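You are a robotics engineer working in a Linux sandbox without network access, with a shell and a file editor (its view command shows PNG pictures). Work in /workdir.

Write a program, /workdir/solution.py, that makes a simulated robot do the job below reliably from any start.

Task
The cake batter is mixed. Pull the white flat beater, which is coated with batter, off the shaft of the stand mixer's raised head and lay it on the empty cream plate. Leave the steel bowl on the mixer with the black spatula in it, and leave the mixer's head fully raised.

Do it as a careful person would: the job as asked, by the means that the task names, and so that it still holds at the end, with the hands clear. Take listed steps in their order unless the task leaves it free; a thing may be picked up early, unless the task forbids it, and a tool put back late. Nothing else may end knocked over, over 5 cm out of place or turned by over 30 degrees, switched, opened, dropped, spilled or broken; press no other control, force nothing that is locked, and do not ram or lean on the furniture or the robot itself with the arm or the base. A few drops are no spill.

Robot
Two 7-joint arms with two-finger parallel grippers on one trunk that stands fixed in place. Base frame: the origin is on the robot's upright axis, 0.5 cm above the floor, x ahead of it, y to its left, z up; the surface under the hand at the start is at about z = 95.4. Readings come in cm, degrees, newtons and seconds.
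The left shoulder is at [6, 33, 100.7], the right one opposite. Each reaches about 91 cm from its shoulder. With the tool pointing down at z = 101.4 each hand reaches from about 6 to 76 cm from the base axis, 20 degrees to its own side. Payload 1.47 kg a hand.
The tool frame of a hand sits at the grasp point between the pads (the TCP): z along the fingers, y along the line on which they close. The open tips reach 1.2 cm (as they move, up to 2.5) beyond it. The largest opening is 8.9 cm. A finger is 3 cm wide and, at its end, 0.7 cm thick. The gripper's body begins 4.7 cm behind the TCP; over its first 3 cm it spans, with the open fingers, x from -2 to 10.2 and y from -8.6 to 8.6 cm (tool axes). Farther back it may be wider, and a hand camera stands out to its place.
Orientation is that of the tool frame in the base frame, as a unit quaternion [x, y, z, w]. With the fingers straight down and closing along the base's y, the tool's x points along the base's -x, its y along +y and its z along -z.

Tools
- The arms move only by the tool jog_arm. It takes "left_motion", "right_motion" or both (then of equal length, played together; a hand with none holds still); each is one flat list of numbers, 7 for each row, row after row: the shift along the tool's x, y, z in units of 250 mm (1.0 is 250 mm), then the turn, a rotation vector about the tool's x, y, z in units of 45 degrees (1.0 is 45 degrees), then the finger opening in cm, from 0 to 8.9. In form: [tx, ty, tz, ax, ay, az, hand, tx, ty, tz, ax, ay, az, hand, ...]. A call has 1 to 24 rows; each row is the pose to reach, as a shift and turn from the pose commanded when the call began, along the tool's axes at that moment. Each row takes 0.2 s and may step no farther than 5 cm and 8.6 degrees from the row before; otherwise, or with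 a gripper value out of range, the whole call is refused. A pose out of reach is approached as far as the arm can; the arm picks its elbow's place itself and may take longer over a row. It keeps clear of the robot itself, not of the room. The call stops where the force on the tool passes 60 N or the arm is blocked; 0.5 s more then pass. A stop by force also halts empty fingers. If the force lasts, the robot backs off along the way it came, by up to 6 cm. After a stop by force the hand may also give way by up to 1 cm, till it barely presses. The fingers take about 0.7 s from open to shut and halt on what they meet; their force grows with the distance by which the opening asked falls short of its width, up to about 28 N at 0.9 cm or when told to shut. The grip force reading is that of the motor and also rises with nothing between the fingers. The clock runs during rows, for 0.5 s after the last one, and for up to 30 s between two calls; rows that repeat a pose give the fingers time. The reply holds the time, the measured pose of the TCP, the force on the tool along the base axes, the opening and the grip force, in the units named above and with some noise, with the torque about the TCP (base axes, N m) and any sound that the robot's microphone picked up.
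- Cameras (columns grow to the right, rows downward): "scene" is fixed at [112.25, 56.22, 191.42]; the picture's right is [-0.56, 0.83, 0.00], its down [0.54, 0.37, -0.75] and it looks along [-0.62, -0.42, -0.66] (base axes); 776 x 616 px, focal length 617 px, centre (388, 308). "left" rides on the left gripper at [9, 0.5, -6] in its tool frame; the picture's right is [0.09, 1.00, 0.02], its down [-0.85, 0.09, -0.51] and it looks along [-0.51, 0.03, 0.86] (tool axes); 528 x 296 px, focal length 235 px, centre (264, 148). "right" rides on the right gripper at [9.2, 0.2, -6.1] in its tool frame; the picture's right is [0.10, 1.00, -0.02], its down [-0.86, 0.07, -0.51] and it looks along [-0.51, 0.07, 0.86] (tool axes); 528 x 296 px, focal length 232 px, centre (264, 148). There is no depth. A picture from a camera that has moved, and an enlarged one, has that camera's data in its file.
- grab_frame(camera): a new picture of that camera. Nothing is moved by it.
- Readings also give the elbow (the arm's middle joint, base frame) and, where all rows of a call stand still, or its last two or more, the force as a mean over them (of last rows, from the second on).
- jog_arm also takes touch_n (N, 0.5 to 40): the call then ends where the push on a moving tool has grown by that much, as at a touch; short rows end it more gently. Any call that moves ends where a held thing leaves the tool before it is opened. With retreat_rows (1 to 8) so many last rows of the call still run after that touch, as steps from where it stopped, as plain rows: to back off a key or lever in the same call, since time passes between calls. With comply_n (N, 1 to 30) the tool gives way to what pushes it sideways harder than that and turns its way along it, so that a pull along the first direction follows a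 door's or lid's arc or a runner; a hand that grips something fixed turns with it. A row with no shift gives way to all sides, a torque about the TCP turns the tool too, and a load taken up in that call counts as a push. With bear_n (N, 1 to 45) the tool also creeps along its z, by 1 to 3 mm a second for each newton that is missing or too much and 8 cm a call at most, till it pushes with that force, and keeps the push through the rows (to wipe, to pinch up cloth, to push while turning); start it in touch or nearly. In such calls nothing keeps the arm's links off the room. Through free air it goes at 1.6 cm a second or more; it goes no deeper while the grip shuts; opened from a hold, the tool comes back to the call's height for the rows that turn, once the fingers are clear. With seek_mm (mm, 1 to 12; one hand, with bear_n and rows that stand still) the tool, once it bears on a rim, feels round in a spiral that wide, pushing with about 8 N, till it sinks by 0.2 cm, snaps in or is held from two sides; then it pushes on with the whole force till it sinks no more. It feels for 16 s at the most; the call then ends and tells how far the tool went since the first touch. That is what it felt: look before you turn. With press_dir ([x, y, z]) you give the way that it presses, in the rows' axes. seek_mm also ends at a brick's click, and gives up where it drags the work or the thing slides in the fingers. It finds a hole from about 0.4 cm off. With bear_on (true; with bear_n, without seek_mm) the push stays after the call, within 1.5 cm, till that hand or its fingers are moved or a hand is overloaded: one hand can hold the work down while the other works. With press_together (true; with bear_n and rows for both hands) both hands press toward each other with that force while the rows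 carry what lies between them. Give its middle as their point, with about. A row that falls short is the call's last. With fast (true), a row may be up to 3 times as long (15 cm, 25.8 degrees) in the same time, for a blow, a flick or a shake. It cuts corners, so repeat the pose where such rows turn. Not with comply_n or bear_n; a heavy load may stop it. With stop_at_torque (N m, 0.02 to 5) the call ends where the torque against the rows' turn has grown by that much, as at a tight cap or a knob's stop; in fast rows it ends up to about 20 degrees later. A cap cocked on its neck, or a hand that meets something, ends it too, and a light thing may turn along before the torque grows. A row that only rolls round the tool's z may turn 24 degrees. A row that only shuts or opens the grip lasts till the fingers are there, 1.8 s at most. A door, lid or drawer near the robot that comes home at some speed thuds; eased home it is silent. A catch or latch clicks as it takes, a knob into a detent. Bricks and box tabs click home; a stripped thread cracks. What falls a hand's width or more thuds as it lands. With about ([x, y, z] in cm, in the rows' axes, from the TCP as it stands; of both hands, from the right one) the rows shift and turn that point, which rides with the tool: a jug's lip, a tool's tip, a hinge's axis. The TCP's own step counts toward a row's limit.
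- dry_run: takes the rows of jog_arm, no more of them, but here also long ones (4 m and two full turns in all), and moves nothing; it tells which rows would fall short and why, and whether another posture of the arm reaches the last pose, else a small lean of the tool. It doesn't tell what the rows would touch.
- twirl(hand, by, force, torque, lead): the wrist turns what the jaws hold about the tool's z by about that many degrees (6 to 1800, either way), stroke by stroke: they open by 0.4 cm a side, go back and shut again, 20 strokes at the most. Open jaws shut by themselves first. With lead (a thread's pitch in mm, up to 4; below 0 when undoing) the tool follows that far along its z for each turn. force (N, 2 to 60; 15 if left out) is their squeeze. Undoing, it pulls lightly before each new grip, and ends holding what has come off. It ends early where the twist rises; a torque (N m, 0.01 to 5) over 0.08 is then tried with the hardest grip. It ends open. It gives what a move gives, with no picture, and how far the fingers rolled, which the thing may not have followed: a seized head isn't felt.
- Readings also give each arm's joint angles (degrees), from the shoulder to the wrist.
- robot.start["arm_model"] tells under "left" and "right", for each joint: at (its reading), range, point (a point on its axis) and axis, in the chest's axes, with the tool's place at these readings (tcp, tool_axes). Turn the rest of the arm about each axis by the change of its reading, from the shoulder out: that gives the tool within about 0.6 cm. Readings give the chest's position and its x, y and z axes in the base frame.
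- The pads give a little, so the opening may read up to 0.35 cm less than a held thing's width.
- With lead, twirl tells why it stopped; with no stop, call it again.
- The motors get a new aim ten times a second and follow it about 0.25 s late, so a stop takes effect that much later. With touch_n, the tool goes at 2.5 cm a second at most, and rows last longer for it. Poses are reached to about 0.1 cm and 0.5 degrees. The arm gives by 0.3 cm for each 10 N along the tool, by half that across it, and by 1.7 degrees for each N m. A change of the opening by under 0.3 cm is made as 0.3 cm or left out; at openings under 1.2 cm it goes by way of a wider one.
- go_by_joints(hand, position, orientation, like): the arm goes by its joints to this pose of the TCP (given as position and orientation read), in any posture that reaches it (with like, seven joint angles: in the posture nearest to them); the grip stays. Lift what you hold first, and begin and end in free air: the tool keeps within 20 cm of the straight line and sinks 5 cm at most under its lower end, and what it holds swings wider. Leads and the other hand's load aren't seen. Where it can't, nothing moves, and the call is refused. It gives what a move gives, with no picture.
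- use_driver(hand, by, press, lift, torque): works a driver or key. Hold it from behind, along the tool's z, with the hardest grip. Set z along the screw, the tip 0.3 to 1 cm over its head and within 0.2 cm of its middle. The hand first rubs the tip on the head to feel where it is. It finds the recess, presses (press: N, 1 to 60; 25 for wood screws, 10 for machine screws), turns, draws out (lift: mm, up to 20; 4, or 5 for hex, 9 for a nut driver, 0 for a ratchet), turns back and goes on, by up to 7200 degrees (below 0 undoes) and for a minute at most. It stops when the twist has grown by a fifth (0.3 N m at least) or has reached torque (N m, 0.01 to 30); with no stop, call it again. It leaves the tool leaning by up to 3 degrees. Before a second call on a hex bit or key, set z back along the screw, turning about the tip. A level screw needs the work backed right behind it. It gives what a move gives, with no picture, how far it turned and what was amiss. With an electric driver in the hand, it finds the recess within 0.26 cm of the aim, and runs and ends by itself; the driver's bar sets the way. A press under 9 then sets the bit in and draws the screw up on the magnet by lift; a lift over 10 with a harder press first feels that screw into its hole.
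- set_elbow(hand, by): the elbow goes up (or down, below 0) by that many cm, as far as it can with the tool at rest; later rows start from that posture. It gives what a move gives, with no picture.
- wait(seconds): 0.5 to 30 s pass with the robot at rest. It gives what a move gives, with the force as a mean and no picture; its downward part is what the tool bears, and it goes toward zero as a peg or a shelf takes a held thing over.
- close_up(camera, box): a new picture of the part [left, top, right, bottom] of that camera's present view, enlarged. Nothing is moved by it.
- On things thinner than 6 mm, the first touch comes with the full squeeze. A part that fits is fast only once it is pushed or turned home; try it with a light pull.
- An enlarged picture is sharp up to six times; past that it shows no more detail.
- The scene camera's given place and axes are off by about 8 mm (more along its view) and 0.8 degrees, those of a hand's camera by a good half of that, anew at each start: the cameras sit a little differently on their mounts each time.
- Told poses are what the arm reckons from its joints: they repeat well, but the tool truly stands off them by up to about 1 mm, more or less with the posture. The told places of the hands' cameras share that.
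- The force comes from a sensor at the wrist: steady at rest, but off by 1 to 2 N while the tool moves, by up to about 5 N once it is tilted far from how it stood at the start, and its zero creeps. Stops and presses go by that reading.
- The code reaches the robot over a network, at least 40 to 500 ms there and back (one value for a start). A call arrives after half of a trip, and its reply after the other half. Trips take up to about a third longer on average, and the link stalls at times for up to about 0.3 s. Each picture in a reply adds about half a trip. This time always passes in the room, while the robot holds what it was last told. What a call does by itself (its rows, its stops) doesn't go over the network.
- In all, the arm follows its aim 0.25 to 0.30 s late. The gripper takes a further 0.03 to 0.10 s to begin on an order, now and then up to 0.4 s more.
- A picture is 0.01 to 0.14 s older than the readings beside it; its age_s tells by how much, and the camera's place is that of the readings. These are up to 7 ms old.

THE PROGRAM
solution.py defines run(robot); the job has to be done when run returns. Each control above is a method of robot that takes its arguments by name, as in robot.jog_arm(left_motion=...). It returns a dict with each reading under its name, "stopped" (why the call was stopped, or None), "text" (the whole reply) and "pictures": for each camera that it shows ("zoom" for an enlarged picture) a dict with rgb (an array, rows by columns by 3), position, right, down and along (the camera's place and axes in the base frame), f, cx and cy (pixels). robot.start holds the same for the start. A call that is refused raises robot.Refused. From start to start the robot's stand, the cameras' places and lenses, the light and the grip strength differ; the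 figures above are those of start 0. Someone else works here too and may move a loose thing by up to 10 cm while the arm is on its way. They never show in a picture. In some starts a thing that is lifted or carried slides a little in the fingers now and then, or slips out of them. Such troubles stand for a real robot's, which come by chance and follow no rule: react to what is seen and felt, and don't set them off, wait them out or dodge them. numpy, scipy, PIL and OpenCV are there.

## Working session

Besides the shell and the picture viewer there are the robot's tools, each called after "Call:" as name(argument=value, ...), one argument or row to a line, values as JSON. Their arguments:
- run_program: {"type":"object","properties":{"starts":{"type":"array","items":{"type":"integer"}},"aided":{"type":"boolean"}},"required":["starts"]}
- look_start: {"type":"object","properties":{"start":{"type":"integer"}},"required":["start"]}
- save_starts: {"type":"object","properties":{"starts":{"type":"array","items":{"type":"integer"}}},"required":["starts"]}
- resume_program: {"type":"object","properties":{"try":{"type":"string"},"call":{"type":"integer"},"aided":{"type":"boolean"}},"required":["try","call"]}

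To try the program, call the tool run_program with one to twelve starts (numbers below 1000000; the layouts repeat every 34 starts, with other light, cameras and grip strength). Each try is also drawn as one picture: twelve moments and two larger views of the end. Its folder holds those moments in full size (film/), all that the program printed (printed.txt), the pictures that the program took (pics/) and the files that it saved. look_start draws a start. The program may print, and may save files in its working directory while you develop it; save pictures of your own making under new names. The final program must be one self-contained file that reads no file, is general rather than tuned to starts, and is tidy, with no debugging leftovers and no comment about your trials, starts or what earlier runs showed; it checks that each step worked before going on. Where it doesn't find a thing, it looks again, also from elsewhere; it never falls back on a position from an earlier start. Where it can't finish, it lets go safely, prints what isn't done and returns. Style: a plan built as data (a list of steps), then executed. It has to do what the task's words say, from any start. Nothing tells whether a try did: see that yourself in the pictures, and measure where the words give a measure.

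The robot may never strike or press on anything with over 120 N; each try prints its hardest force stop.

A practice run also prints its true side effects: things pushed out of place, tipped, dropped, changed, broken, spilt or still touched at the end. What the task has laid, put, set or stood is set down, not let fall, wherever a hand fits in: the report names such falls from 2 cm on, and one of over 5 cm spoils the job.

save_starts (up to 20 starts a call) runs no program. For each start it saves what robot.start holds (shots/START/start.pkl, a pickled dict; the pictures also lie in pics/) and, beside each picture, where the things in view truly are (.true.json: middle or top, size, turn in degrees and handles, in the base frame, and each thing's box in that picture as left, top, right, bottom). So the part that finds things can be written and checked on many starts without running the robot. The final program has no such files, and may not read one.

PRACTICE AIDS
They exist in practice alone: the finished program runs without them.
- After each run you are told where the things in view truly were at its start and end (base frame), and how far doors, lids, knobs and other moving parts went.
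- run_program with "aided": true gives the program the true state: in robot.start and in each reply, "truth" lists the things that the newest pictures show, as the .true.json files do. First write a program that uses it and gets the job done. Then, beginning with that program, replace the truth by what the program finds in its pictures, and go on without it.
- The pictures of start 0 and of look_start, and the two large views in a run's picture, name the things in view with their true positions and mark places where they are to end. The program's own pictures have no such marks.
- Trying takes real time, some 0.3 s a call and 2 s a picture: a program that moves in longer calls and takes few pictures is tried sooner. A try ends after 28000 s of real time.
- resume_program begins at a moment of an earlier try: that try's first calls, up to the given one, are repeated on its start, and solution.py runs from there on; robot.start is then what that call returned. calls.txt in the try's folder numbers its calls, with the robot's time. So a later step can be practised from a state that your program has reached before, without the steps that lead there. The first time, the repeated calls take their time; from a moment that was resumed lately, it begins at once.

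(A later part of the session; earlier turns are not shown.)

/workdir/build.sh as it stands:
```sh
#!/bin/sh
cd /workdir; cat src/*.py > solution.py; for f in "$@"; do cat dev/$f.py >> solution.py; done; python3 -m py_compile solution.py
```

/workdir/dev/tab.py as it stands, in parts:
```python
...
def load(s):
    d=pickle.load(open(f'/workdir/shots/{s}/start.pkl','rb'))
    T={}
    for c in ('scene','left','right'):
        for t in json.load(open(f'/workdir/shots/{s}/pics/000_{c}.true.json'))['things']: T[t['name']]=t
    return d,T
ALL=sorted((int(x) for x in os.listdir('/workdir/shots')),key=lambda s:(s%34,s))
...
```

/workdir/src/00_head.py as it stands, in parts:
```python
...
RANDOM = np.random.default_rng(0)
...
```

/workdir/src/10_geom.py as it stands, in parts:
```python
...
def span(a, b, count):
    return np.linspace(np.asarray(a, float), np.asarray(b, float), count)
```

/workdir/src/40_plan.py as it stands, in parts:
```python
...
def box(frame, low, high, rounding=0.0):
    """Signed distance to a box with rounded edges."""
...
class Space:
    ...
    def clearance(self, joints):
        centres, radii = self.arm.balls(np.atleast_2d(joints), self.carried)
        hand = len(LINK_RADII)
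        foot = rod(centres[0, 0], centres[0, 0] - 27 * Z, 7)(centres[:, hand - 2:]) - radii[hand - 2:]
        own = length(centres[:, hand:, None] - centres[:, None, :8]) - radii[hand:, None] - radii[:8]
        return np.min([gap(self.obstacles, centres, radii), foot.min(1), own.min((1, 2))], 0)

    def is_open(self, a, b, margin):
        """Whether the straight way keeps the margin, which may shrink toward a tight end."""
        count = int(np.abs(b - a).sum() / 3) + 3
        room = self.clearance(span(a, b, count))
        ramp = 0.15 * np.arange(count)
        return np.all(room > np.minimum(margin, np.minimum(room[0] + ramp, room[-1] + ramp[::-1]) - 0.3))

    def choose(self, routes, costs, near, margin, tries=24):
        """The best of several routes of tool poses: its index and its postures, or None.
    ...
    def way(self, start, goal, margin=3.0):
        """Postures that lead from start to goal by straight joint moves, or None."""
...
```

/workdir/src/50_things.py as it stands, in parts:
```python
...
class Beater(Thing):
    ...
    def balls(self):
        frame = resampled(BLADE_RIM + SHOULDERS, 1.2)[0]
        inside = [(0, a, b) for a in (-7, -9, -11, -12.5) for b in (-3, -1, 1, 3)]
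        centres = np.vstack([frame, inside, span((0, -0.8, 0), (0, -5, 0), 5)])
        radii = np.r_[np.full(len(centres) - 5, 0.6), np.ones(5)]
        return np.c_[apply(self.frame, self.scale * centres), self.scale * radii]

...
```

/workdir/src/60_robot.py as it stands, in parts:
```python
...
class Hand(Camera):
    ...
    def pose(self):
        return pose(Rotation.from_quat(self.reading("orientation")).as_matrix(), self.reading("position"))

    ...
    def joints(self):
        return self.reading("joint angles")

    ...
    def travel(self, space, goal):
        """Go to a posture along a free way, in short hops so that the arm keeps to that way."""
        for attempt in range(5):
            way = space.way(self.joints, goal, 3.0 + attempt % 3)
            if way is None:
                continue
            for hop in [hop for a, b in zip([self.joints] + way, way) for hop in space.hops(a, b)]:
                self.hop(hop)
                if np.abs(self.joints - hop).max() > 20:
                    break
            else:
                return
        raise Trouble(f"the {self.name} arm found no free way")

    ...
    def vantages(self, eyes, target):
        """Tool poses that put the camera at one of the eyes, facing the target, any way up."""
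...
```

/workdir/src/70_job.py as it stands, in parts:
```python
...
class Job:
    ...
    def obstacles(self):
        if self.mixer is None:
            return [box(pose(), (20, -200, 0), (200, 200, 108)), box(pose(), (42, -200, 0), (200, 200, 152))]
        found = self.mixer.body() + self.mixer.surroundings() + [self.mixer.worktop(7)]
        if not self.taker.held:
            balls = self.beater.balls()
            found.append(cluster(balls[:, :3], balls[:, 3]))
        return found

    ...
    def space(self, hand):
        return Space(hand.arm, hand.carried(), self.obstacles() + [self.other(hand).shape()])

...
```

```bash
cd /workdir && cat dev/wrap.py dev/env.py dev/lib.py; ls runs
```

```text
# ======== dev logging
import pickle, time
DEV = dict(T={}, fits=[], log=open('dev_log.txt', 'w'), step='')
def dlog(*a):
    print(*a, file=DEV['log'], flush=True)
np.set_printoptions(precision=2, suppress=True, linewidth=200)
_call = Link.call
def call(self, control, **a):
    try: r = _call(self, control, **a)
    except Trouble as e:
        dlog('   REFUSED', e, a.get('like')); raise
    DEV['n'] = DEV.get('n', 0) + 1
    for t in r.get('truth') or []: DEV['T'][t['name']] = t
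    h = a.get('hand') or ('left' if 'left_motion' in a else 'right' if 'right_motion' in a else None)
    extra = [x[:130] for x in r['text'].split('\n') if not x.startswith(('left_', 'right_', 'chest', 't:', 'left joints', 'right joints')) and 'of its own' not in x]
    if control == 'go_by_joints':
        d = np.abs(np.array(r[h + '_joint angles']) - a['like']).max()
        dlog('   .', DEV['n'], 'JUMP' if d > 15 else 'hop', h, '%.0f' % d, np.round(a['like']), r[h + '_position'], r[h + '_gripper_width'], *extra)
    elif control == 'jog_arm':
        dlog('   ', DEV['n'], h[0], r[h + '_position'], 'F', r[h + '_contact_force'], 'M', r[h + '_moment'], 'w', r[h + '_gripper_width'], r[h + '_grip_force'], *extra)
    elif extra and control == 'wait': dlog('   wait', *extra)
    return r
Link.call = call
_best_fit = best_fit
def best_fit(outline, views, guesses, spread, tolerances, about=None):
    r = _best_fit(outline, views, guesses, spread, tolerances, about)
    import sys
    who = sys._getframe(1).f_code.co_name; T = DEV['T']; err = ''
    if 'mixer' in who and 'flat beater' in T:
        m = Mixer(r[0], r[1]); b = T['flat beater']
        err = (m.head.frame[:3, :3].T @ (m.seated.middle() - b['centre']), 'hd %.1f' % (np.degrees(np.arctan2(r[0][1, 0], r[0][0, 0])) - b['yaw'] + 48), 's %.3f' % (r[1] / b['size'][2] * 15.03))
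    elif 'plate' in who:
        err = (r[0][:3, 3],)
        if 'cream side plate' in T:
            p = T['cream side plate']; err = (r[0][:3, 3] - [*p['centre'][:2], p['foot_top_z'][1]], 's %.3f' % (r[1] / p['size'][0] * 21))
    elif who == 'calibrate': err = (r[0][:3, 3],)
    elif 'head' not in who:
        F = r[0]; err = (Beater(F, r[1]).middle(), 'n', F[:3, 0])
        if 'flat beater' in T:
            b = T['flat beater']
            err = (F[:3, :3].T @ (Beater(F, r[1]).middle() - b['centre']), 'tilt %.1f' % (np.degrees(np.arccos(-F[2, 1])) - b['tilt']), 'yaw %.1f' % ((np.degrees(np.arctan2(-F[1, 2], -F[0, 2])) - b['yaw'] + 180) % 360 - 180))
    dlog('  FIT', who, r[2], *err)
    DEV['fits'].append(dict(who=who, step=DEV['step'], views=[dict(rgb=v.rgb, slack=v.slack, f=v.f, centre=v.centre, frame=v.frame) for v in views], result=r, T=dict(T), guesses=guesses, about=about, readings={k: v for k, v in DEV['job'].link.readings.items() if k not in ('pictures', 'truth')}))
    return r
def logged(name, step):
    def f(job, *a, **k):
        DEV['step'] = name; DEV['job'] = job; t = time.process_time(); dlog('STEP', name, 't', job.link.readings['t'])
        try: return step(job, *a, **k)
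        except Trouble as e:
            dlog('  TROUBLE', e); raise
        finally:
            dlog('  cpu %.1f' % (time.process_time() - t), job.grip if 'grip' in name else '')
            pickle.dump(DEV['fits'], open('fits.pkl', 'wb'))
    return f
for _n in [n for n, v in globals().items() if isinstance(v, list) and v and isinstance(v[0], tuple) and isinstance(v[0][0], str) and callable(v[0][1])]:
    globals()[_n][:] = [(type(s)(s[0], logged(s[0], s[1]), *s[2:]) if hasattr(s, '_fields') else (s[0], logged(s[0], s[1]))) for s in globals()[_n]]
import glob,sys
for f in sorted(glob.glob('/workdir/src/*.py')): exec(compile(open(f).read(),f,'exec'))
_keep=dict(globals())
exec(open('/workdir/dev/lib.py').read())
globals().update(_keep)
sys.path.insert(0,'/workdir/dev'); from tab import load,ALL; from mont import mont; from PIL import Image
np.set_printoptions(precision=2,suppress=True,linewidth=160)
def rect(c,o,ex,ey,xr,yr,px=30,grid=1):
    xs=np.arange(xr[0],xr[1],1/px); ys=np.arange(yr[1],yr[0],-1/px)
    P=o+xs[None,:,None]*ex+ys[:,None,None]*ey; uv=(proj(c,P)-0.5).astype(np.float32)
    im=cv2.remap(c['rgb'],uv[...,0],uv[...,1],cv2.INTER_LINEAR); g=im.copy()
    for x in range(int(xr[0]),int(xr[1])+1):
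        if x%grid==0: cv2.line(g,(int((x-xr[0])*px),0),(int((x-xr[0])*px),9999),(255,0,0) if x%(5*grid)==0 else (0,0,255),1)
    for y in range(int(yr[0]),int(yr[1])+1):
        if y%grid==0: cv2.line(g,(0,int((yr[1]-y)*px)),(9999,int((yr[1]-y)*px)),(255,0,0) if y%(5*grid)==0 else (0,0,255),1)
    im=cv2.addWeighted(im,.7,g,.3,0)
    for x in range(int(xr[0]),int(xr[1])+1):
        if x%grid==0: cv2.putText(im,str(x),(int((x-xr[0])*px),im.shape[0]-4),0,0.35,(255,255,0))
    for y in range(int(yr[0]),int(yr[1])+1):
        if y%grid==0: cv2.putText(im,str(y),(0,int((yr[1]-y)*px)),0,0.35,(255,255,0))
    return Image.fromarray(im)
def draw(v,out,F,s,im=None,col=(255,0,0),k=1):
    if im is None: im=cv2.resize(v.rgb,None,fx=k,fy=k,interpolation=cv2.INTER_CUBIC)
    P=apply(F,s*out[:,:3]); n=unit(np.cross(P-v.frame[:3,3],out[:,3:6]@F[:3,:3].T)); sd=np.sign(np.sum(n*(out[:,6:9]@F[:3,:3].T),1,keepdims=True))
    for q in v.project(P+sd*n*s*out[:,9:])*k: cv2.circle(im,tuple(int(x) for x in np.clip(q,-99,9999)),1,col,-1)
    return im
import pickle, time
class Bot:
    def __init__(s,robot):
        s.r=robot; s.last=dict(robot.start); s.arm={h:Arm(robot.start,h) for h in HANDS}
        s.grip={h:robot.start[h+'_gripper_width'] for h in HANDS}; s.T={}; s.note(robot.start); s.obs=[]
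        s.grip={h:min(8.9,g) for h,g in s.grip.items()}
    def note(s,o):
        s.last.update(o)
        for t in o.get('truth',[]) or []: s.T[t['name']]=t
        return o
    def pose(s,h): return pose(Rotation.from_quat(s.last[h+'_orientation']).as_matrix(),s.last[h+'_position'])
    def q(s,h): return np.array(s.last[h+'_joint angles'])
    def show(s,h,tag=''):
        l=s.last; print(tag,h[0],l[h+'_position'],'F',l[h+'_contact_force'],'M',l[h+'_moment'],'w',l[h+'_gripper_width'],l[h+'_grip_force'],*[x[:110] for x in l['text'].split('\n') if not x.startswith(('left','right','chest','t:'))])
    def line(s,h,P=None,grip=None,step=3.0,hold=0,**kw):
        if P is None: P=s.pose(h)
        if grip is not None: s.grip[h]=grip
        while True:
            D=np.linalg.inv(s.pose(h))@P; d=D[:3,3]; w=np.degrees(Rotation.from_matrix(D[:3,:3]).as_rotvec())
            n=max(1,int(np.ceil(max(np.linalg.norm(d)/step,np.linalg.norm(w)/7)))); m=min(n,24-hold)
            rows=[]
            for k in list(range(1,m+1))+[m]*hold: rows+=[*(d*k/n/25),*(w*k/n/45),s.grip[h]]
            o=s.note(s.r.jog_arm(**{h+'_motion':[float(x) for x in rows]},**kw))
            if m==n or o['stopped']: return o
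    def space(s,h):
        o=HANDS[1-HANDS.index(h)]; C,r=s.arm[o].balls(s.q(o)[None],gripper_balls(s.grip[o]))
        return Space(s.arm[h],gripper_balls(s.grip[h]),s.obs+[cluster(C[0],r)])
    def go(s,h,P,like=None):
        t=time.process_time(); sp=s.space(h); Q=sp.postures(P,s.q(h) if like is None else like,1.0)
        if not len(Q): print('no posture'); return False
        way=sp.way(s.q(h),Q[0]); a=s.q(h); hops=[]
        for b in way: hops+=sp.hops(a,b); a=b
        print('go',h,len(way),len(hops),Q[0].round(),'cpu %.1f'%(time.process_time()-t),end=' ')
        for q in hops:
            T=s.arm[h].forward(q[None])[0][0]
            try: s.note(s.r.go_by_joints(hand=h,position=T[:3,3].tolist(),orientation=Rotation.from_matrix(T[:3,:3]).as_quat().tolist(),like=q.tolist()))
            except s.r.Refused as e: print(e,q.round()); return False
            print('%.1f'%np.abs(s.q(h)-q).max(),end=' ')
        print(); return True
def proj(c,p):
    d=np.array(p)-c['position']; z=d@c['along']
    return np.stack([c['cx']+c['f']*(d@c['right'])/z, c['cy']+c['f']*(d@c['down'])/z],-1)
def truth_frame(T):
    b=T['flat beater']; sc=(b['size'][2]/15.03+b['size'][0]/14.3)/2; hd=b['yaw']-48.0
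    M=turn(Z,hd); u=M@[0,np.cos(np.radians(33)),np.sin(np.radians(33))]
    return np.array(b['centre']),M,u,sc
def graspR(M,u,roll,pitch,camup):
    n=turn(u,roll)@M[:,0]
    z=np.cos(np.radians(pitch))*n+np.sin(np.radians(pitch))*u
    x=unit(u-(u@z)*z)*(1 if camup else -1)
    return np.c_[x,np.cross(z,x),z]
def mount(start,h):
    c=start['pictures'][h]; p=np.array(start[h+'_position']); R=Rotation.from_quat(start[h+'_orientation']).as_matrix()
    return R.T@(c['position']-p), Rotation.from_matrix(R.T@np.c_[c['right'],c['down'],c['along']]).as_matrix()
def lookat(mt,eye,target,down=(0,0,-1)):
    a=unit(np.array(target)-eye); d=unit(np.array(down)-(np.array(down)@a)*a); C=np.c_[np.cross(d,a),d,a]
    R=C@mt[1].T; return pose(R,np.array(eye)-R@mt[0])
SHOTS=[]
def zoom(B,cam,pt,rad):
    c=B.note(B.r.grab_frame(camera=cam))['pictures'][cam]; H,W=c['rgb'].shape[:2]
    u,v=proj(c,pt); r=rad*c['f']/((pt-c['position'])@c['along']); a=W/H
    z=B.r.close_up(camera=cam,box=[int(max(0,u-r*a)),int(max(0,v-r)),int(min(W,u+r*a)),int(min(H,v+r))])['pictures']['zoom']
    SHOTS.append((cam,c,z,B.pose(cam) if cam in HANDS else None)); pickle.dump((B.T,SHOTS),open('shots.pkl','wb'))
    return z
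002_start10
002_start16
002_start6
003_start10
005_start0
006_start10
007_start10
008_start10
009_start10
010_start10
011_start0
```

```bash
cd /workdir && cat > /tmp/d1.py <<'E'
exec(open('/workdir/dev/env.py').read())
class R:
    class Refused(Exception): pass
for s in ALL[:20]:
    r=R(); r.start,T=load(s)
    j=Job(r)
    out=[]
    for h in (j.right,j.left):
        sp=j.space(h)
        C,rad=h.arm.balls(h.joints[None],sp.carried)
        out.append([round(float((o(C)-rad).min()),1) for o in sp.obstacles]+[sp.clearance(h.joints)[0].round(1)])
    print(s,out)
E
python3 /tmp/d1.py; cat runs/011_start0/dev_log.txt; cat dev/tab.py dev/mont.py
```

```text
0 [[2.2, 4.1, 38.5, 9.6, 9.5, 16.2, np.float64(2.2)], [7.2, 11.0, 38.5, 24.6, 21.0, 16.2, np.float64(7.2)]]
34 [[7.0, 8.8, 31.6, 19.4, 16.1, 16.2, np.float64(7.0)], [1.9, 4.0, 31.6, 25.2, 32.4, 16.2, np.float64(1.9)]]
1 [[7.5, 4.1, 48.0, 20.9, 27.9, 16.2, np.float64(4.1)], [1.5, 4.2, 48.0, 25.2, 34.6, 16.2, np.float64(1.5)]]
35 [[7.5, 4.1, 38.9, 20.1, 27.2, 16.2, np.float64(4.1)], [7.5, -6.6, 38.9, 14.5, 16.1, 16.2, np.float64(-6.6)]]
2 [[7.5, 4.1, 49.5, 20.1, 27.2, 16.2, np.float64(4.1)], [6.6, 12.8, 49.5, 25.2, 23.7, 16.2, np.float64(6.6)]]
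36 [[7.5, 4.1, 37.2, 20.1, 27.2, 16.2, np.float64(4.1)], [7.5, 4.1, 37.2, 8.5, 10.4, 16.2, np.float64(4.1)]]
70 [[2.2, 4.1, 40.8, 9.6, 9.6, 16.2, np.float64(2.2)], [6.4, 12.8, 40.8, 25.2, 24.1, 16.2, np.float64(6.4)]]
104 [[2.2, 4.1, 40.4, 9.6, 9.5, 16.2, np.float64(2.2)], [6.8, 12.8, 40.4, 25.2, 23.0, 16.2, np.float64(6.8)]]
138 [[2.2, 4.1, 40.4, 9.6, 9.6, 16.2, np.float64(2.2)], [6.8, 12.8, 40.4, 25.2, 23.0, 16.2, np.float64(6.8)]]
3 [[7.5, 4.1, 37.2, 20.1, 27.3, 16.2, np.float64(4.1)], [7.5, 4.1, 37.2, 8.5, 10.4, 16.2, np.float64(4.1)]]
37 [[7.5, 4.2, 37.2, 20.1, 27.1, 16.2, np.float64(4.2)], [7.5, 4.1, 37.2, 8.5, 10.3, 16.2, np.float64(4.1)]]
4 [[7.5, 8.0, 31.0, 19.8, 15.3, 16.2, np.float64(7.5)], [7.5, 9.0, 31.0, 18.6, 15.3, 16.2, np.float64(7.5)]]
5 [[7.5, 3.8, 36.0, 21.8, 22.0, 16.2, np.float64(3.8)], [7.5, 6.5, 36.0, 16.0, 14.4, 16.2, np.float64(6.5)]]
6 [[7.5, 7.5, 29.7, 19.8, 15.4, 16.2, np.float64(7.5)], [7.5, 8.2, 29.7, 17.1, 14.6, 16.2, np.float64(7.5)]]
7 [[7.5, 4.1, 38.2, 20.1, 27.2, 16.2, np.float64(4.1)], [7.5, 4.1, 38.2, 8.6, 9.9, 16.2, np.float64(4.1)]]
41 [[7.5, 4.1, 37.2, 20.1, 27.2, 16.2, np.float64(4.1)], [7.5, 4.1, 37.2, 8.5, 10.3, 16.2, np.float64(4.1)]]
8 [[7.5, 1.5, 30.1, 21.5, 22.2, 16.2, np.float64(1.5)], [7.4, 7.7, 30.1, 14.9, 16.3, 16.2, np.float64(7.4)]]
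9 [[7.5, 5.6, 10.1, 19.5, 16.3, 16.2, np.float64(5.6)], [2.9, 10.3, 10.1, 22.7, 18.0, 16.2, np.float64(2.9)]]
10 [[7.5, 4.1, 32.8, 20.1, 27.2, 16.2, np.float64(4.1)], [4.6, 9.5, 32.8, 18.9, 16.6, 16.2, np.float64(4.6)]]
44 [[7.5, 4.1, 49.5, 20.1, 27.3, 16.2, np.float64(4.1)], [6.3, 11.3, 49.5, 25.2, 24.3, 16.2, np.float64(6.3)]]
STEP find the mixer t 0.0
  TROUBLE the right arm found no free way
  cpu 1.8 
import json,pickle,glob,os,sys,numpy as np
def load(s):
    d=pickle.load(open(f'/workdir/shots/{s}/start.pkl','rb'))
    T={}
    for c in ('scene','left','right'):
        for t in json.load(open(f'/workdir/shots/{s}/pics/000_{c}.true.json'))['things']: T[t['name']]=t
    return d,T
ALL=sorted((int(x) for x in os.listdir('/workdir/shots')),key=lambda s:(s%34,s))
if __name__=='__main__':
  for s in ALL:
    if len(sys.argv)>1 and str(s) not in sys.argv: continue
    d,T=load(s); b=T['flat beater'];p=T['cream side plate']; g=np.array(b['centre'])+[-.7,4.4,2.9]
    print(s%34,s,b['centre'],b['size'][2],b['yaw'],p['centre'],'dR %.0f'%np.linalg.norm(g-[6,-33,100.7]),'plate R %.0f L %.0f'%(np.linalg.norm(np.array(p['centre'])-[6,-33,100.7]),np.linalg.norm(np.array(p['centre'])-[6,33,100.7])))
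import sys
from PIL import Image, ImageDraw
def mont(files,out,cols,scale=1.0,labels=None,crop=None):
    ims=[Image.open(f).convert('RGB') if isinstance(f,str) else f for f in files]
    if crop: ims=[i.crop(crop) for i in ims]
    ims=[i.resize((int(i.width*scale),int(i.height*scale)),Image.LANCZOS) for i in ims]
    w=max(i.width for i in ims);h=max(i.height for i in ims)
    rows=(len(ims)+cols-1)//cols
    M=Image.new('RGB',(w*cols,h*rows))
    for k,i in enumerate(ims):
        M.paste(i,((k%cols)*w,(k//cols)*h))
        ImageDraw.Draw(M).text(((k%cols)*w+3,(k//cols)*h+3),str(labels[k]) if labels else (files[k] if isinstance(files[k],str) else str(k)),fill=(255,0,255))
    M.save(out)
if __name__=='__main__':
    mont(sys.argv[4:],sys.argv[1],int(sys.argv[2]),float(sys.argv[3]))
```

View /workdir/start0/pics/000_scene.png

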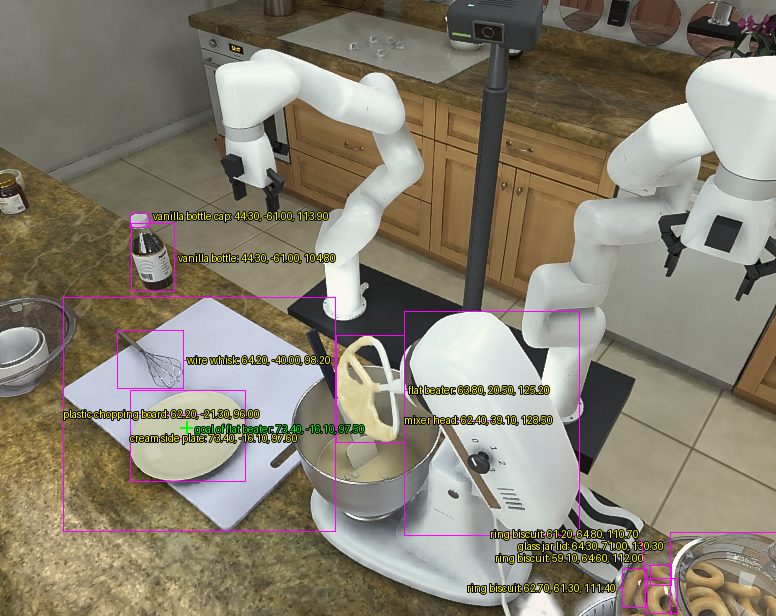

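```bash
cd /workdir && cat > /tmp/d1.py <<'E'
exec(open('/workdir/dev/env.py').read())
class R:
    class Refused(Exception): pass
r=R(); r.start,T=load(0)
j=Job(r); h=j.right
eyes=[(x,-18,134+up) for x in (24,28,20) for up in (0,5)]
sp=j.space(h); routes=h.vantages(eyes,(62,15,118))
c=sp.choose(routes,np.repeat(15*np.arange(len(eyes)),len(routes)//len(eyes)),h.joints,2.5)
print(c,h.joints, h.arm.low,h.arm.high)
g=c[1][0]
print(sp.clearance(span(h.joints,g,20)))
print(sp.is_open(h.joints,g,3))
n=0
for k in range(100):
    via=h.joints+RANDOM.uniform()*(g-h.joints)+RANDOM.normal(0,25,7)
    n+=sp.clearance(via)[0]>3
print(n)
print(sp.way(h.joints,g))
E
python3 /tmp/d1.py
```

```text
(np.int64(3), array([[ -8.11, -52.7 ,  23.09, 106.53,  22.66,  74.25, 142.97]])) [-61.9 -40.7  28.9  99.   20.5 116.3 150.4] [-171. -112. -171.    1. -171.  -91. -171.] [171. 114. 171. 177. 171. 174. 171.]
[2.2  2.34 2.5  2.67 2.85 3.05 3.25 3.15 2.81 2.57 2.44 2.41 2.49 2.69 3.   3.43 3.97 4.63 5.13 4.08]
False
20
None
```

```bash
cd /workdir && python3 - <<'E'
import re
p='src/70_job.py'; s=open(p).read()
s=s.replace("box(pose(), (20, -200, 0), (200, 200, 108))","box(pose(), (25, -200, 0), (200, 200, 108))")
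open(p,'w').write(s)
p='src/60_robot.py'; s=open(p).read()
s=s.replace("""        for attempt in range(5):
            way = space.way(self.joints, goal, 3.0 + attempt % 3)""","""        for margin in (3, 2.5, 2, 1.5, 1):
            way = space.way(self.joints, goal, margin)""")
open(p,'w').write(s)
E
./build.sh wrap
```

```text
(no output)
```

Call:
run_program(
  starts=[0],
  aided=true,
)

```text
start 0: the program ran to its end; ended at 129 s after 98 calls; force stops 0; side effects: none; picture: runs/012_start0/film.png
truly, at the start (base frame, cm): flat beater middle [63.8, 20.5, 125.2], turned 52.0 degrees; cream side plate middle [73.4, -16.1, 97.6], turned -33.0 degrees; vanilla bottle cap middle [44.3, -61.0, 113.9], turned 82.0 degrees; vanilla bottle middle [44.3, -61.0, 104.8], turned 82.0 degrees; mixer head middle [62.4, 39.1, 128.5], turned to 57.0 degrees (shut 0.0, open 57.0); ring biscuit middle [56.5, 67.5, 112.6], turned 13.0 degrees; wire whisk middle [64.2, -40.0, 98.2], turned 80.0 degrees; plastic chopping board middle [62.2, -21.3, 96.0], turned 87.0 degrees; ring biscuit middle [59.1, 64.6, 112.0], turned 51.0 degrees; ring biscuit middle [55.8, 72.1, 111.9], turned -7.0 degrees; glass jar lid middle [64.3, 71.0, 130.3], turned 86.0 degrees; ring biscuit middle [56.1, 68.1, 109.0], turned -144.0 degrees; ring biscuit middle [58.0, 68.7, 110.6], turned 73.0 degrees; ring biscuit middle [61.2, 64.8, 110.7], turned 116.0 degrees; ring biscuit middle [60.9, 68.9, 112.3], turned 82.0 degrees; ring biscuit middle [62.7, 61.3, 111.4], turned -149.0 degrees
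truly, at the end (base frame, cm): flat beater middle [73.7, -16.6, 98.1], turned -13.0 degrees; cream side plate middle [73.4, -16.1, 97.6], turned -33.0 degrees; plastic chopping board middle [62.2, -21.3, 96.0], turned 87.0 degrees; rubber spatula middle [61.4, 12.6, 112.7], turned -107.0 degrees; wire whisk middle [64.2, -40.0, 98.2], turned 80.0 degrees; mixer gear hub middle [63.2, 28.4, 132.1], turned to 2.8 degrees (shut 0.0, open 360.0); steel mixing bowl middle [63.9, 19.1, 107.9], turned 86.0 degrees; mixer head middle [62.4, 39.1, 128.5], turned to 57.0 degrees (shut 0.0, open 57.0); small prep bowl middle [81.1, -59.1, 100.2], turned 99.0 degrees; stand mixer middle [63.1, 28.9, 107.5], turned 94.0 degrees; glass mixing bowl middle [81.2, -59.6, 100.7], turned 99.0 degrees; deep prep bowl middle [81.1, -59.0, 99.7], turned 99.0 degrees
truly, parts that move: mixer head turns from 0 (shut) to 57 (open) degrees: 57 at the start, 57 to 57 on the way, 57 at the end; mixer gear hub turns from 0 (shut) to 360 (open) degrees: 0 at the start, -0.1 to 2.9 on the way, 2.8 at the end; beater shaft turns from 0 (shut) to 360 (open) degrees: 0 at the start, -0.3 to 7 on the way, 6.7 at the end; mixer speed dial turns from 0 (shut) to 180 (open) degrees: 0 at the start, 0 to 0 on the way, 0 at the end
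```

```bash
cd /workdir && cat runs/012_start0/dev_log.txt; cat runs/012_start0/printed.txt; ls runs/012_start0 runs/012_start0/pics | head -80
```

```text
STEP find the mixer t 0.0
   . 1 hop right 1 [-54. -47.  25.  99.  39. 110. 147.] [35.24, -22.69, 128.09] 8.89
   . 2 hop right 1 [-46. -53.  20.  98.  58. 104. 143.] [32.97, -11.71, 135.57] 8.89
  FIT calibrate [0.8 0.8] [-0.08  0.38 -0.24]
   . 5 hop left 0 [-31. -22.  11.  66.   4. 116. 141.] [33.3, 38.73, 139.28] 8.89
   . 6 hop left 2 [-24. -44.  27.  88.   8.  94. 147.] [33.2, 18.42, 137.24] 8.89
  FIT calibrate [0.77 0.84] [-0.24  0.1   0.09]
  FIT find_mixer [0.55 0.53 0.56] [-0.01  0.11  0.26] hd 2.5 s 1.005
  FIT measure_mixer [0.51 0.57 0.47] [0.38 0.13 0.11] hd 1.9 s 1.018
  cpu 6.4 
STEP find the plate t 8.2
   . 18 hop right 1 [-34. -52.  23. 107.  33.  89. 132.] [36.27, -19.14, 129.91] 8.89
   . 19 hop right 0 [-21. -50.  25. 116.   8.  74. 120.] [39.16, -23.55, 126.6] 8.89
   . 20 hop right 0 [ -8. -48.  27. 125. -17.  58. 109.] [42.19, -22.32, 125.58] 8.89
   . 21 hop right 1 [  5. -46.  29. 134. -42.  43.  97.] [43.06, -13.81, 124.13] 8.89
  FIT calibrate [0.8  0.79 0.8 ] [-0.06  0.39 -0.23]
  FIT spot_plate [0.93 0.95] [ 0.15 -0.15 -0.41] s 1.007
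  cpu 1.6 
STEP choose the grip t 22.7
  cpu 0.3 (26, 27, 1.3)
STEP steady the head t 22.7
    26 l [33.22, 18.38, 137.29] F [-0.3, 0.1, 0.0] M [-0.01, -0.04, -0.01] w 0.0 22.9
   . 27 hop left 2 [-25. -39.  29.  85.   3.  90. 128.] [36.97, 20.03, 139.24] 0.0
   . 28 hop left 0 [-25. -34.  31.  82.  -3.  85. 110.] [40.67, 21.53, 141.01] 0.0
   . 29 hop left 1 [-25. -28.  32.  80.  -9.  80.  92.] [44.27, 22.82, 142.77] 0.0
   . 30 hop left 1 [-25. -23.  34.  77. -15.  76.  74.] [47.98, 24.04, 144.43] 0.0
   . 31 hop left 2 [-25. -18.  36.  74. -21.  71.  56.] [51.58, 25.06, 145.87] 0.0
   . 32 hop left 4 [-25. -13.  37.  71. -27.  66.  38.] [55.12, 26.01, 147.25] 0.0
   . 33 hop left 5 [-25.  -7.  39.  69. -33.  62.  21.] [58.45, 26.79, 148.38] 0.0
   . 34 hop left 6 [-25.  -2.  40.  66. -39.  57.   3.] [61.77, 27.52, 149.25] 0.0
    35 l [61.59, 28.94, 147.11] F [-0.1, -0.3, -0.1] M [0.01, -0.01, 0.05] w 0.0 22.8
    37 l [61.37, 30.93, 144.0] F [-0.1, -0.1, 0.3] M [0.0, 0.02, 0.03] w 0.0 22.5 stopped in row 18 (left hand): the force on the tool changed by as much as was asked; the commanded pose now lies on the row's lin
    38 l [61.36, 30.93, 143.99] F [3.1, -3.1, 5.0] M [0.03, -0.13, -0.06] w 0.0 22.0
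    39 l [61.34, 30.93, 143.98] F [4.2, -5.7, 7.7] M [0.01, -0.18, -0.1] w 0.0 22.1
    40 l [61.33, 30.94, 143.98] F [2.3, -7.2, 7.8] M [-0.02, -0.19, -0.06] w 0.0 21.7
    41 l [61.32, 30.94, 143.97] F [1.2, -8.7, 9.1] M [-0.03, -0.14, -0.14] w 0.0 22.3
    42 l [61.3, 30.96, 143.95] F [3.4, -9.3, 10.8] M [-0.03, -0.23, -0.12] w 0.0 22.1
    43 l [61.29, 30.96, 143.94] F [2.6, -10.6, 10.9] M [-0.04, -0.22, -0.11] w 0.0 22.0
  cpu 0.2 
STEP grip the beater's sleeve t 53.4
   . 44 hop right 1 [ 10. -33.  30. 128. -68.  44.  94.] [46.69, -8.35, 125.9] 8.89
   . 45 hop right 0 [ 14. -20.  31. 121. -92.  44.  89.] [49.59, -0.72, 126.84] 8.89
   . 46 hop right 0 [  19.   -8.   33.  114. -117.   45.   85.] [50.83, 8.41, 126.63] 8.89
   . 47 hop right 2 [  23.    5.   34.  107. -142.   45.   81.] [49.76, 18.08, 124.72] 8.89
  FIT calibrate [0.79 0.79 0.81 0.82] [-0.07  0.39 -0.22]
  FIT measure_seated [0.72] [-0.66 -0.06  0.63] tilt -0.0 yaw 0.9
    52 r [57.07, 22.52, 127.14] F [-1.4, -1.6, 1.6] M [-0.14, 0.18, 0.22] w 4.51 0.1
  FIT measure_seated [0.67 0.33] [-0.36  0.02  0.52] tilt -0.0 yaw 2.6
    55 r [61.61, 24.91, 128.58] F [-1.0, -2.2, 1.4] M [-0.16, 0.16, 0.3] w 4.51 0.2
    57 r [61.64, 24.86, 128.57] F [-0.7, -3.8, 1.7] M [-0.08, 0.22, 0.27] w 2.0 28.1
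  cpu 1.7 (26, 27, 1.3)
STEP pull the beater off t 70.8
    58 r [61.65, 24.87, 128.55] F [3.4, 4.1, 3.8] M [-0.06, 0.17, 0.34] w 2.0 27.4
    59 r [61.57, 24.6, 128.39] F [2.9, 7.2, 6.0] M [-0.07, 0.15, 0.4] w 2.0 28.1
    60 r [61.62, 23.88, 127.92] F [-4.6, -2.5, 2.4] M [-0.04, 0.18, 0.34] w 2.0 27.8 heard: pop
    61 r [61.87, 23.41, 127.49] F [-0.9, -2.2, 1.6] M [-0.08, 0.23, 0.3] w 2.0 27.4
    62 r [61.94, 23.03, 127.3] F [-1.0, -2.3, 1.8] M [-0.09, 0.25, 0.31] w 2.0 28.3
    63 r [61.93, 22.72, 127.01] F [-0.9, -2.1, 1.7] M [-0.07, 0.25, 0.28] w 2.0 28.1
    64 r [61.94, 22.39, 126.88] F [-0.9, -2.2, 1.7] M [-0.08, 0.25, 0.31] w 2.0 27.4
  cpu 0.0 
STEP let go of the head t 82.4
    65 l [61.39, 31.04, 144.06] F [-1.8, -6.5, 3.5] M [-0.05, -0.05, -0.04] w 0.0 21.7
    66 l [60.19, 28.98, 147.6] F [-0.1, 0.3, -0.2] M [-0.01, -0.01, -0.01] w 0.0 22.8
    67 l [51.36, 25.77, 151.08] F [-0.2, -0.2, -0.2] M [0.01, -0.04, 0.03] w 0.0 22.5
  cpu 0.0 
STEP lift the beater clear t 87.3
    68 r [62.25, 20.49, 132.89] F [-0.2, -2.1, -0.2] M [-0.09, 0.26, 0.33] w 2.0 27.8
  FIT measure_held [0.11 0.65] [ 0.53 -0.2  -0.22] tilt -0.2 yaw -1.1
  cpu 2.1 
STEP carry it to the plate t 90.5
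   . 72 hop right 2 [  11.   17.   24.   71. -113.   39.   51.] [72.37, -4.77, 140.57] 1.96
   . 73 hop right 3 [  0.   7.  14.  74. -86.  49.  40.] [70.52, -32.45, 144.91] 1.96
   . 74 hop right 0 [  7.  13.   7.  79. -59.  47.  68.] [75.24, -27.89, 127.02] 1.96
   . 75 hop right 0 [ 14.  20.   0.  83. -32.  45.  96.] [75.19, -21.86, 110.55] 1.96
  cpu 0.3 
STEP watch t 101.5
    76 l [51.38, 25.79, 151.05] F [-0.1, 0.0, -0.1] M [0.0, -0.02, 0.01] w 8.89 0.1
   . 77 hop left 2 [-16. -23.  36.  99. -12.  36.  16.] [54.25, 9.5, 139.71] 8.89
   . 78 hop left 1 [-11. -26.  42. 120.  -1.  12.  35.] [50.76, -1.21, 127.8] 8.89
  cpu 0.4 
STEP line up t 107.6
  FIT measure_held [0.06 0.54 0.52] [-1.43 -0.39  0.07] tilt -2.9 yaw -2.8
  FIT spot_plate [0.75 0.84] [ 0.16 -0.08 -0.55] s 1.007
   . 87 hop right 0 [ 16.  17.  -2.  82. -21.  58. 124.] [71.07, -23.35, 110.53] 1.96
  cpu 4.5 
STEP lay t 115.0
    88 r [71.04, -23.27, 103.59] F [-0.7, -0.7, -0.8] M [0.01, 0.04, 0.07] w 1.96 27.4
    89 r [70.98, -23.26, 101.74] F [-0.8, -0.6, -0.8] M [0.02, 0.01, 0.08] w 1.96 28.0 stopped in row 10 (right hand): the force on the tool changed by as much as was asked; the commanded pose now lies on the row's li
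    90 r [71.03, -23.25, 101.99] F [-0.8, -0.5, 1.2] M [0.13, -0.05, 0.07] w 2.99 0.1
    91 r [69.13, -22.37, 105.42] F [-0.5, -0.5, 1.4] M [0.13, 0.0, 0.07] w 2.99 0.0
    92 r [67.32, -21.51, 116.9] F [-0.8, -0.5, 1.4] M [0.13, -0.03, 0.07] w 2.99 0.0
  cpu 0.0 
STEP check t 126.1
    93 r [67.33, -21.53, 116.88] F [-0.9, -0.5, 1.4] M [0.13, -0.05, 0.07] w 8.89 0.0
  FIT check [0.79 0.74 0.63] [-0.67  0.13  0.12] tilt -1.0 yaw 0.0
  cpu 1.2 
runs/012_start0:
calls.txt
dev_log.txt
film
film.png
fits.pkl
pics
printed.txt
solution.py

runs/012_start0/pics:
000_left.json
000_left.png
000_right.json
000_right.png
000_scene.json
000_scene.png
004_right.json
004_right.png
009_left.json
009_left.png
010_left.json
010_left.png
011_right.json
011_right.png
012_scene.json
012_scene.png
013_left.json
013_left.png
014_zoom.json
014_zoom.png
015_right.json
015_right.png
016_zoom.json
016_zoom.png
017_scene.json
017_scene.png
018_zoom.json
018_zoom.png
025_right.json
025_right.png
026_right.json
026_right.png
027_scene.json
027_scene.png
056_right.json
056_right.png
057_right.json
057_right.png
059_zoom.json
059_zoom.png
062_right.json
062_right.png
081_right.json
081_right.png
082_scene.json
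082_scene.png
083_zoom.json
083_zoom.png
094_right.json
094_right.png
095_left.json
095_left.png
096_zoom.json
096_zoom.png
097_scene.json
097_scene.png
098_zoom.json
098_zoom.png
099_left.json
099_left.png
100_scene.json
100_scene.png
110_right.json
110_right.png
111_left.json
111_left.png
112_zoom.json
112_zoom.png
113_scene.json
```

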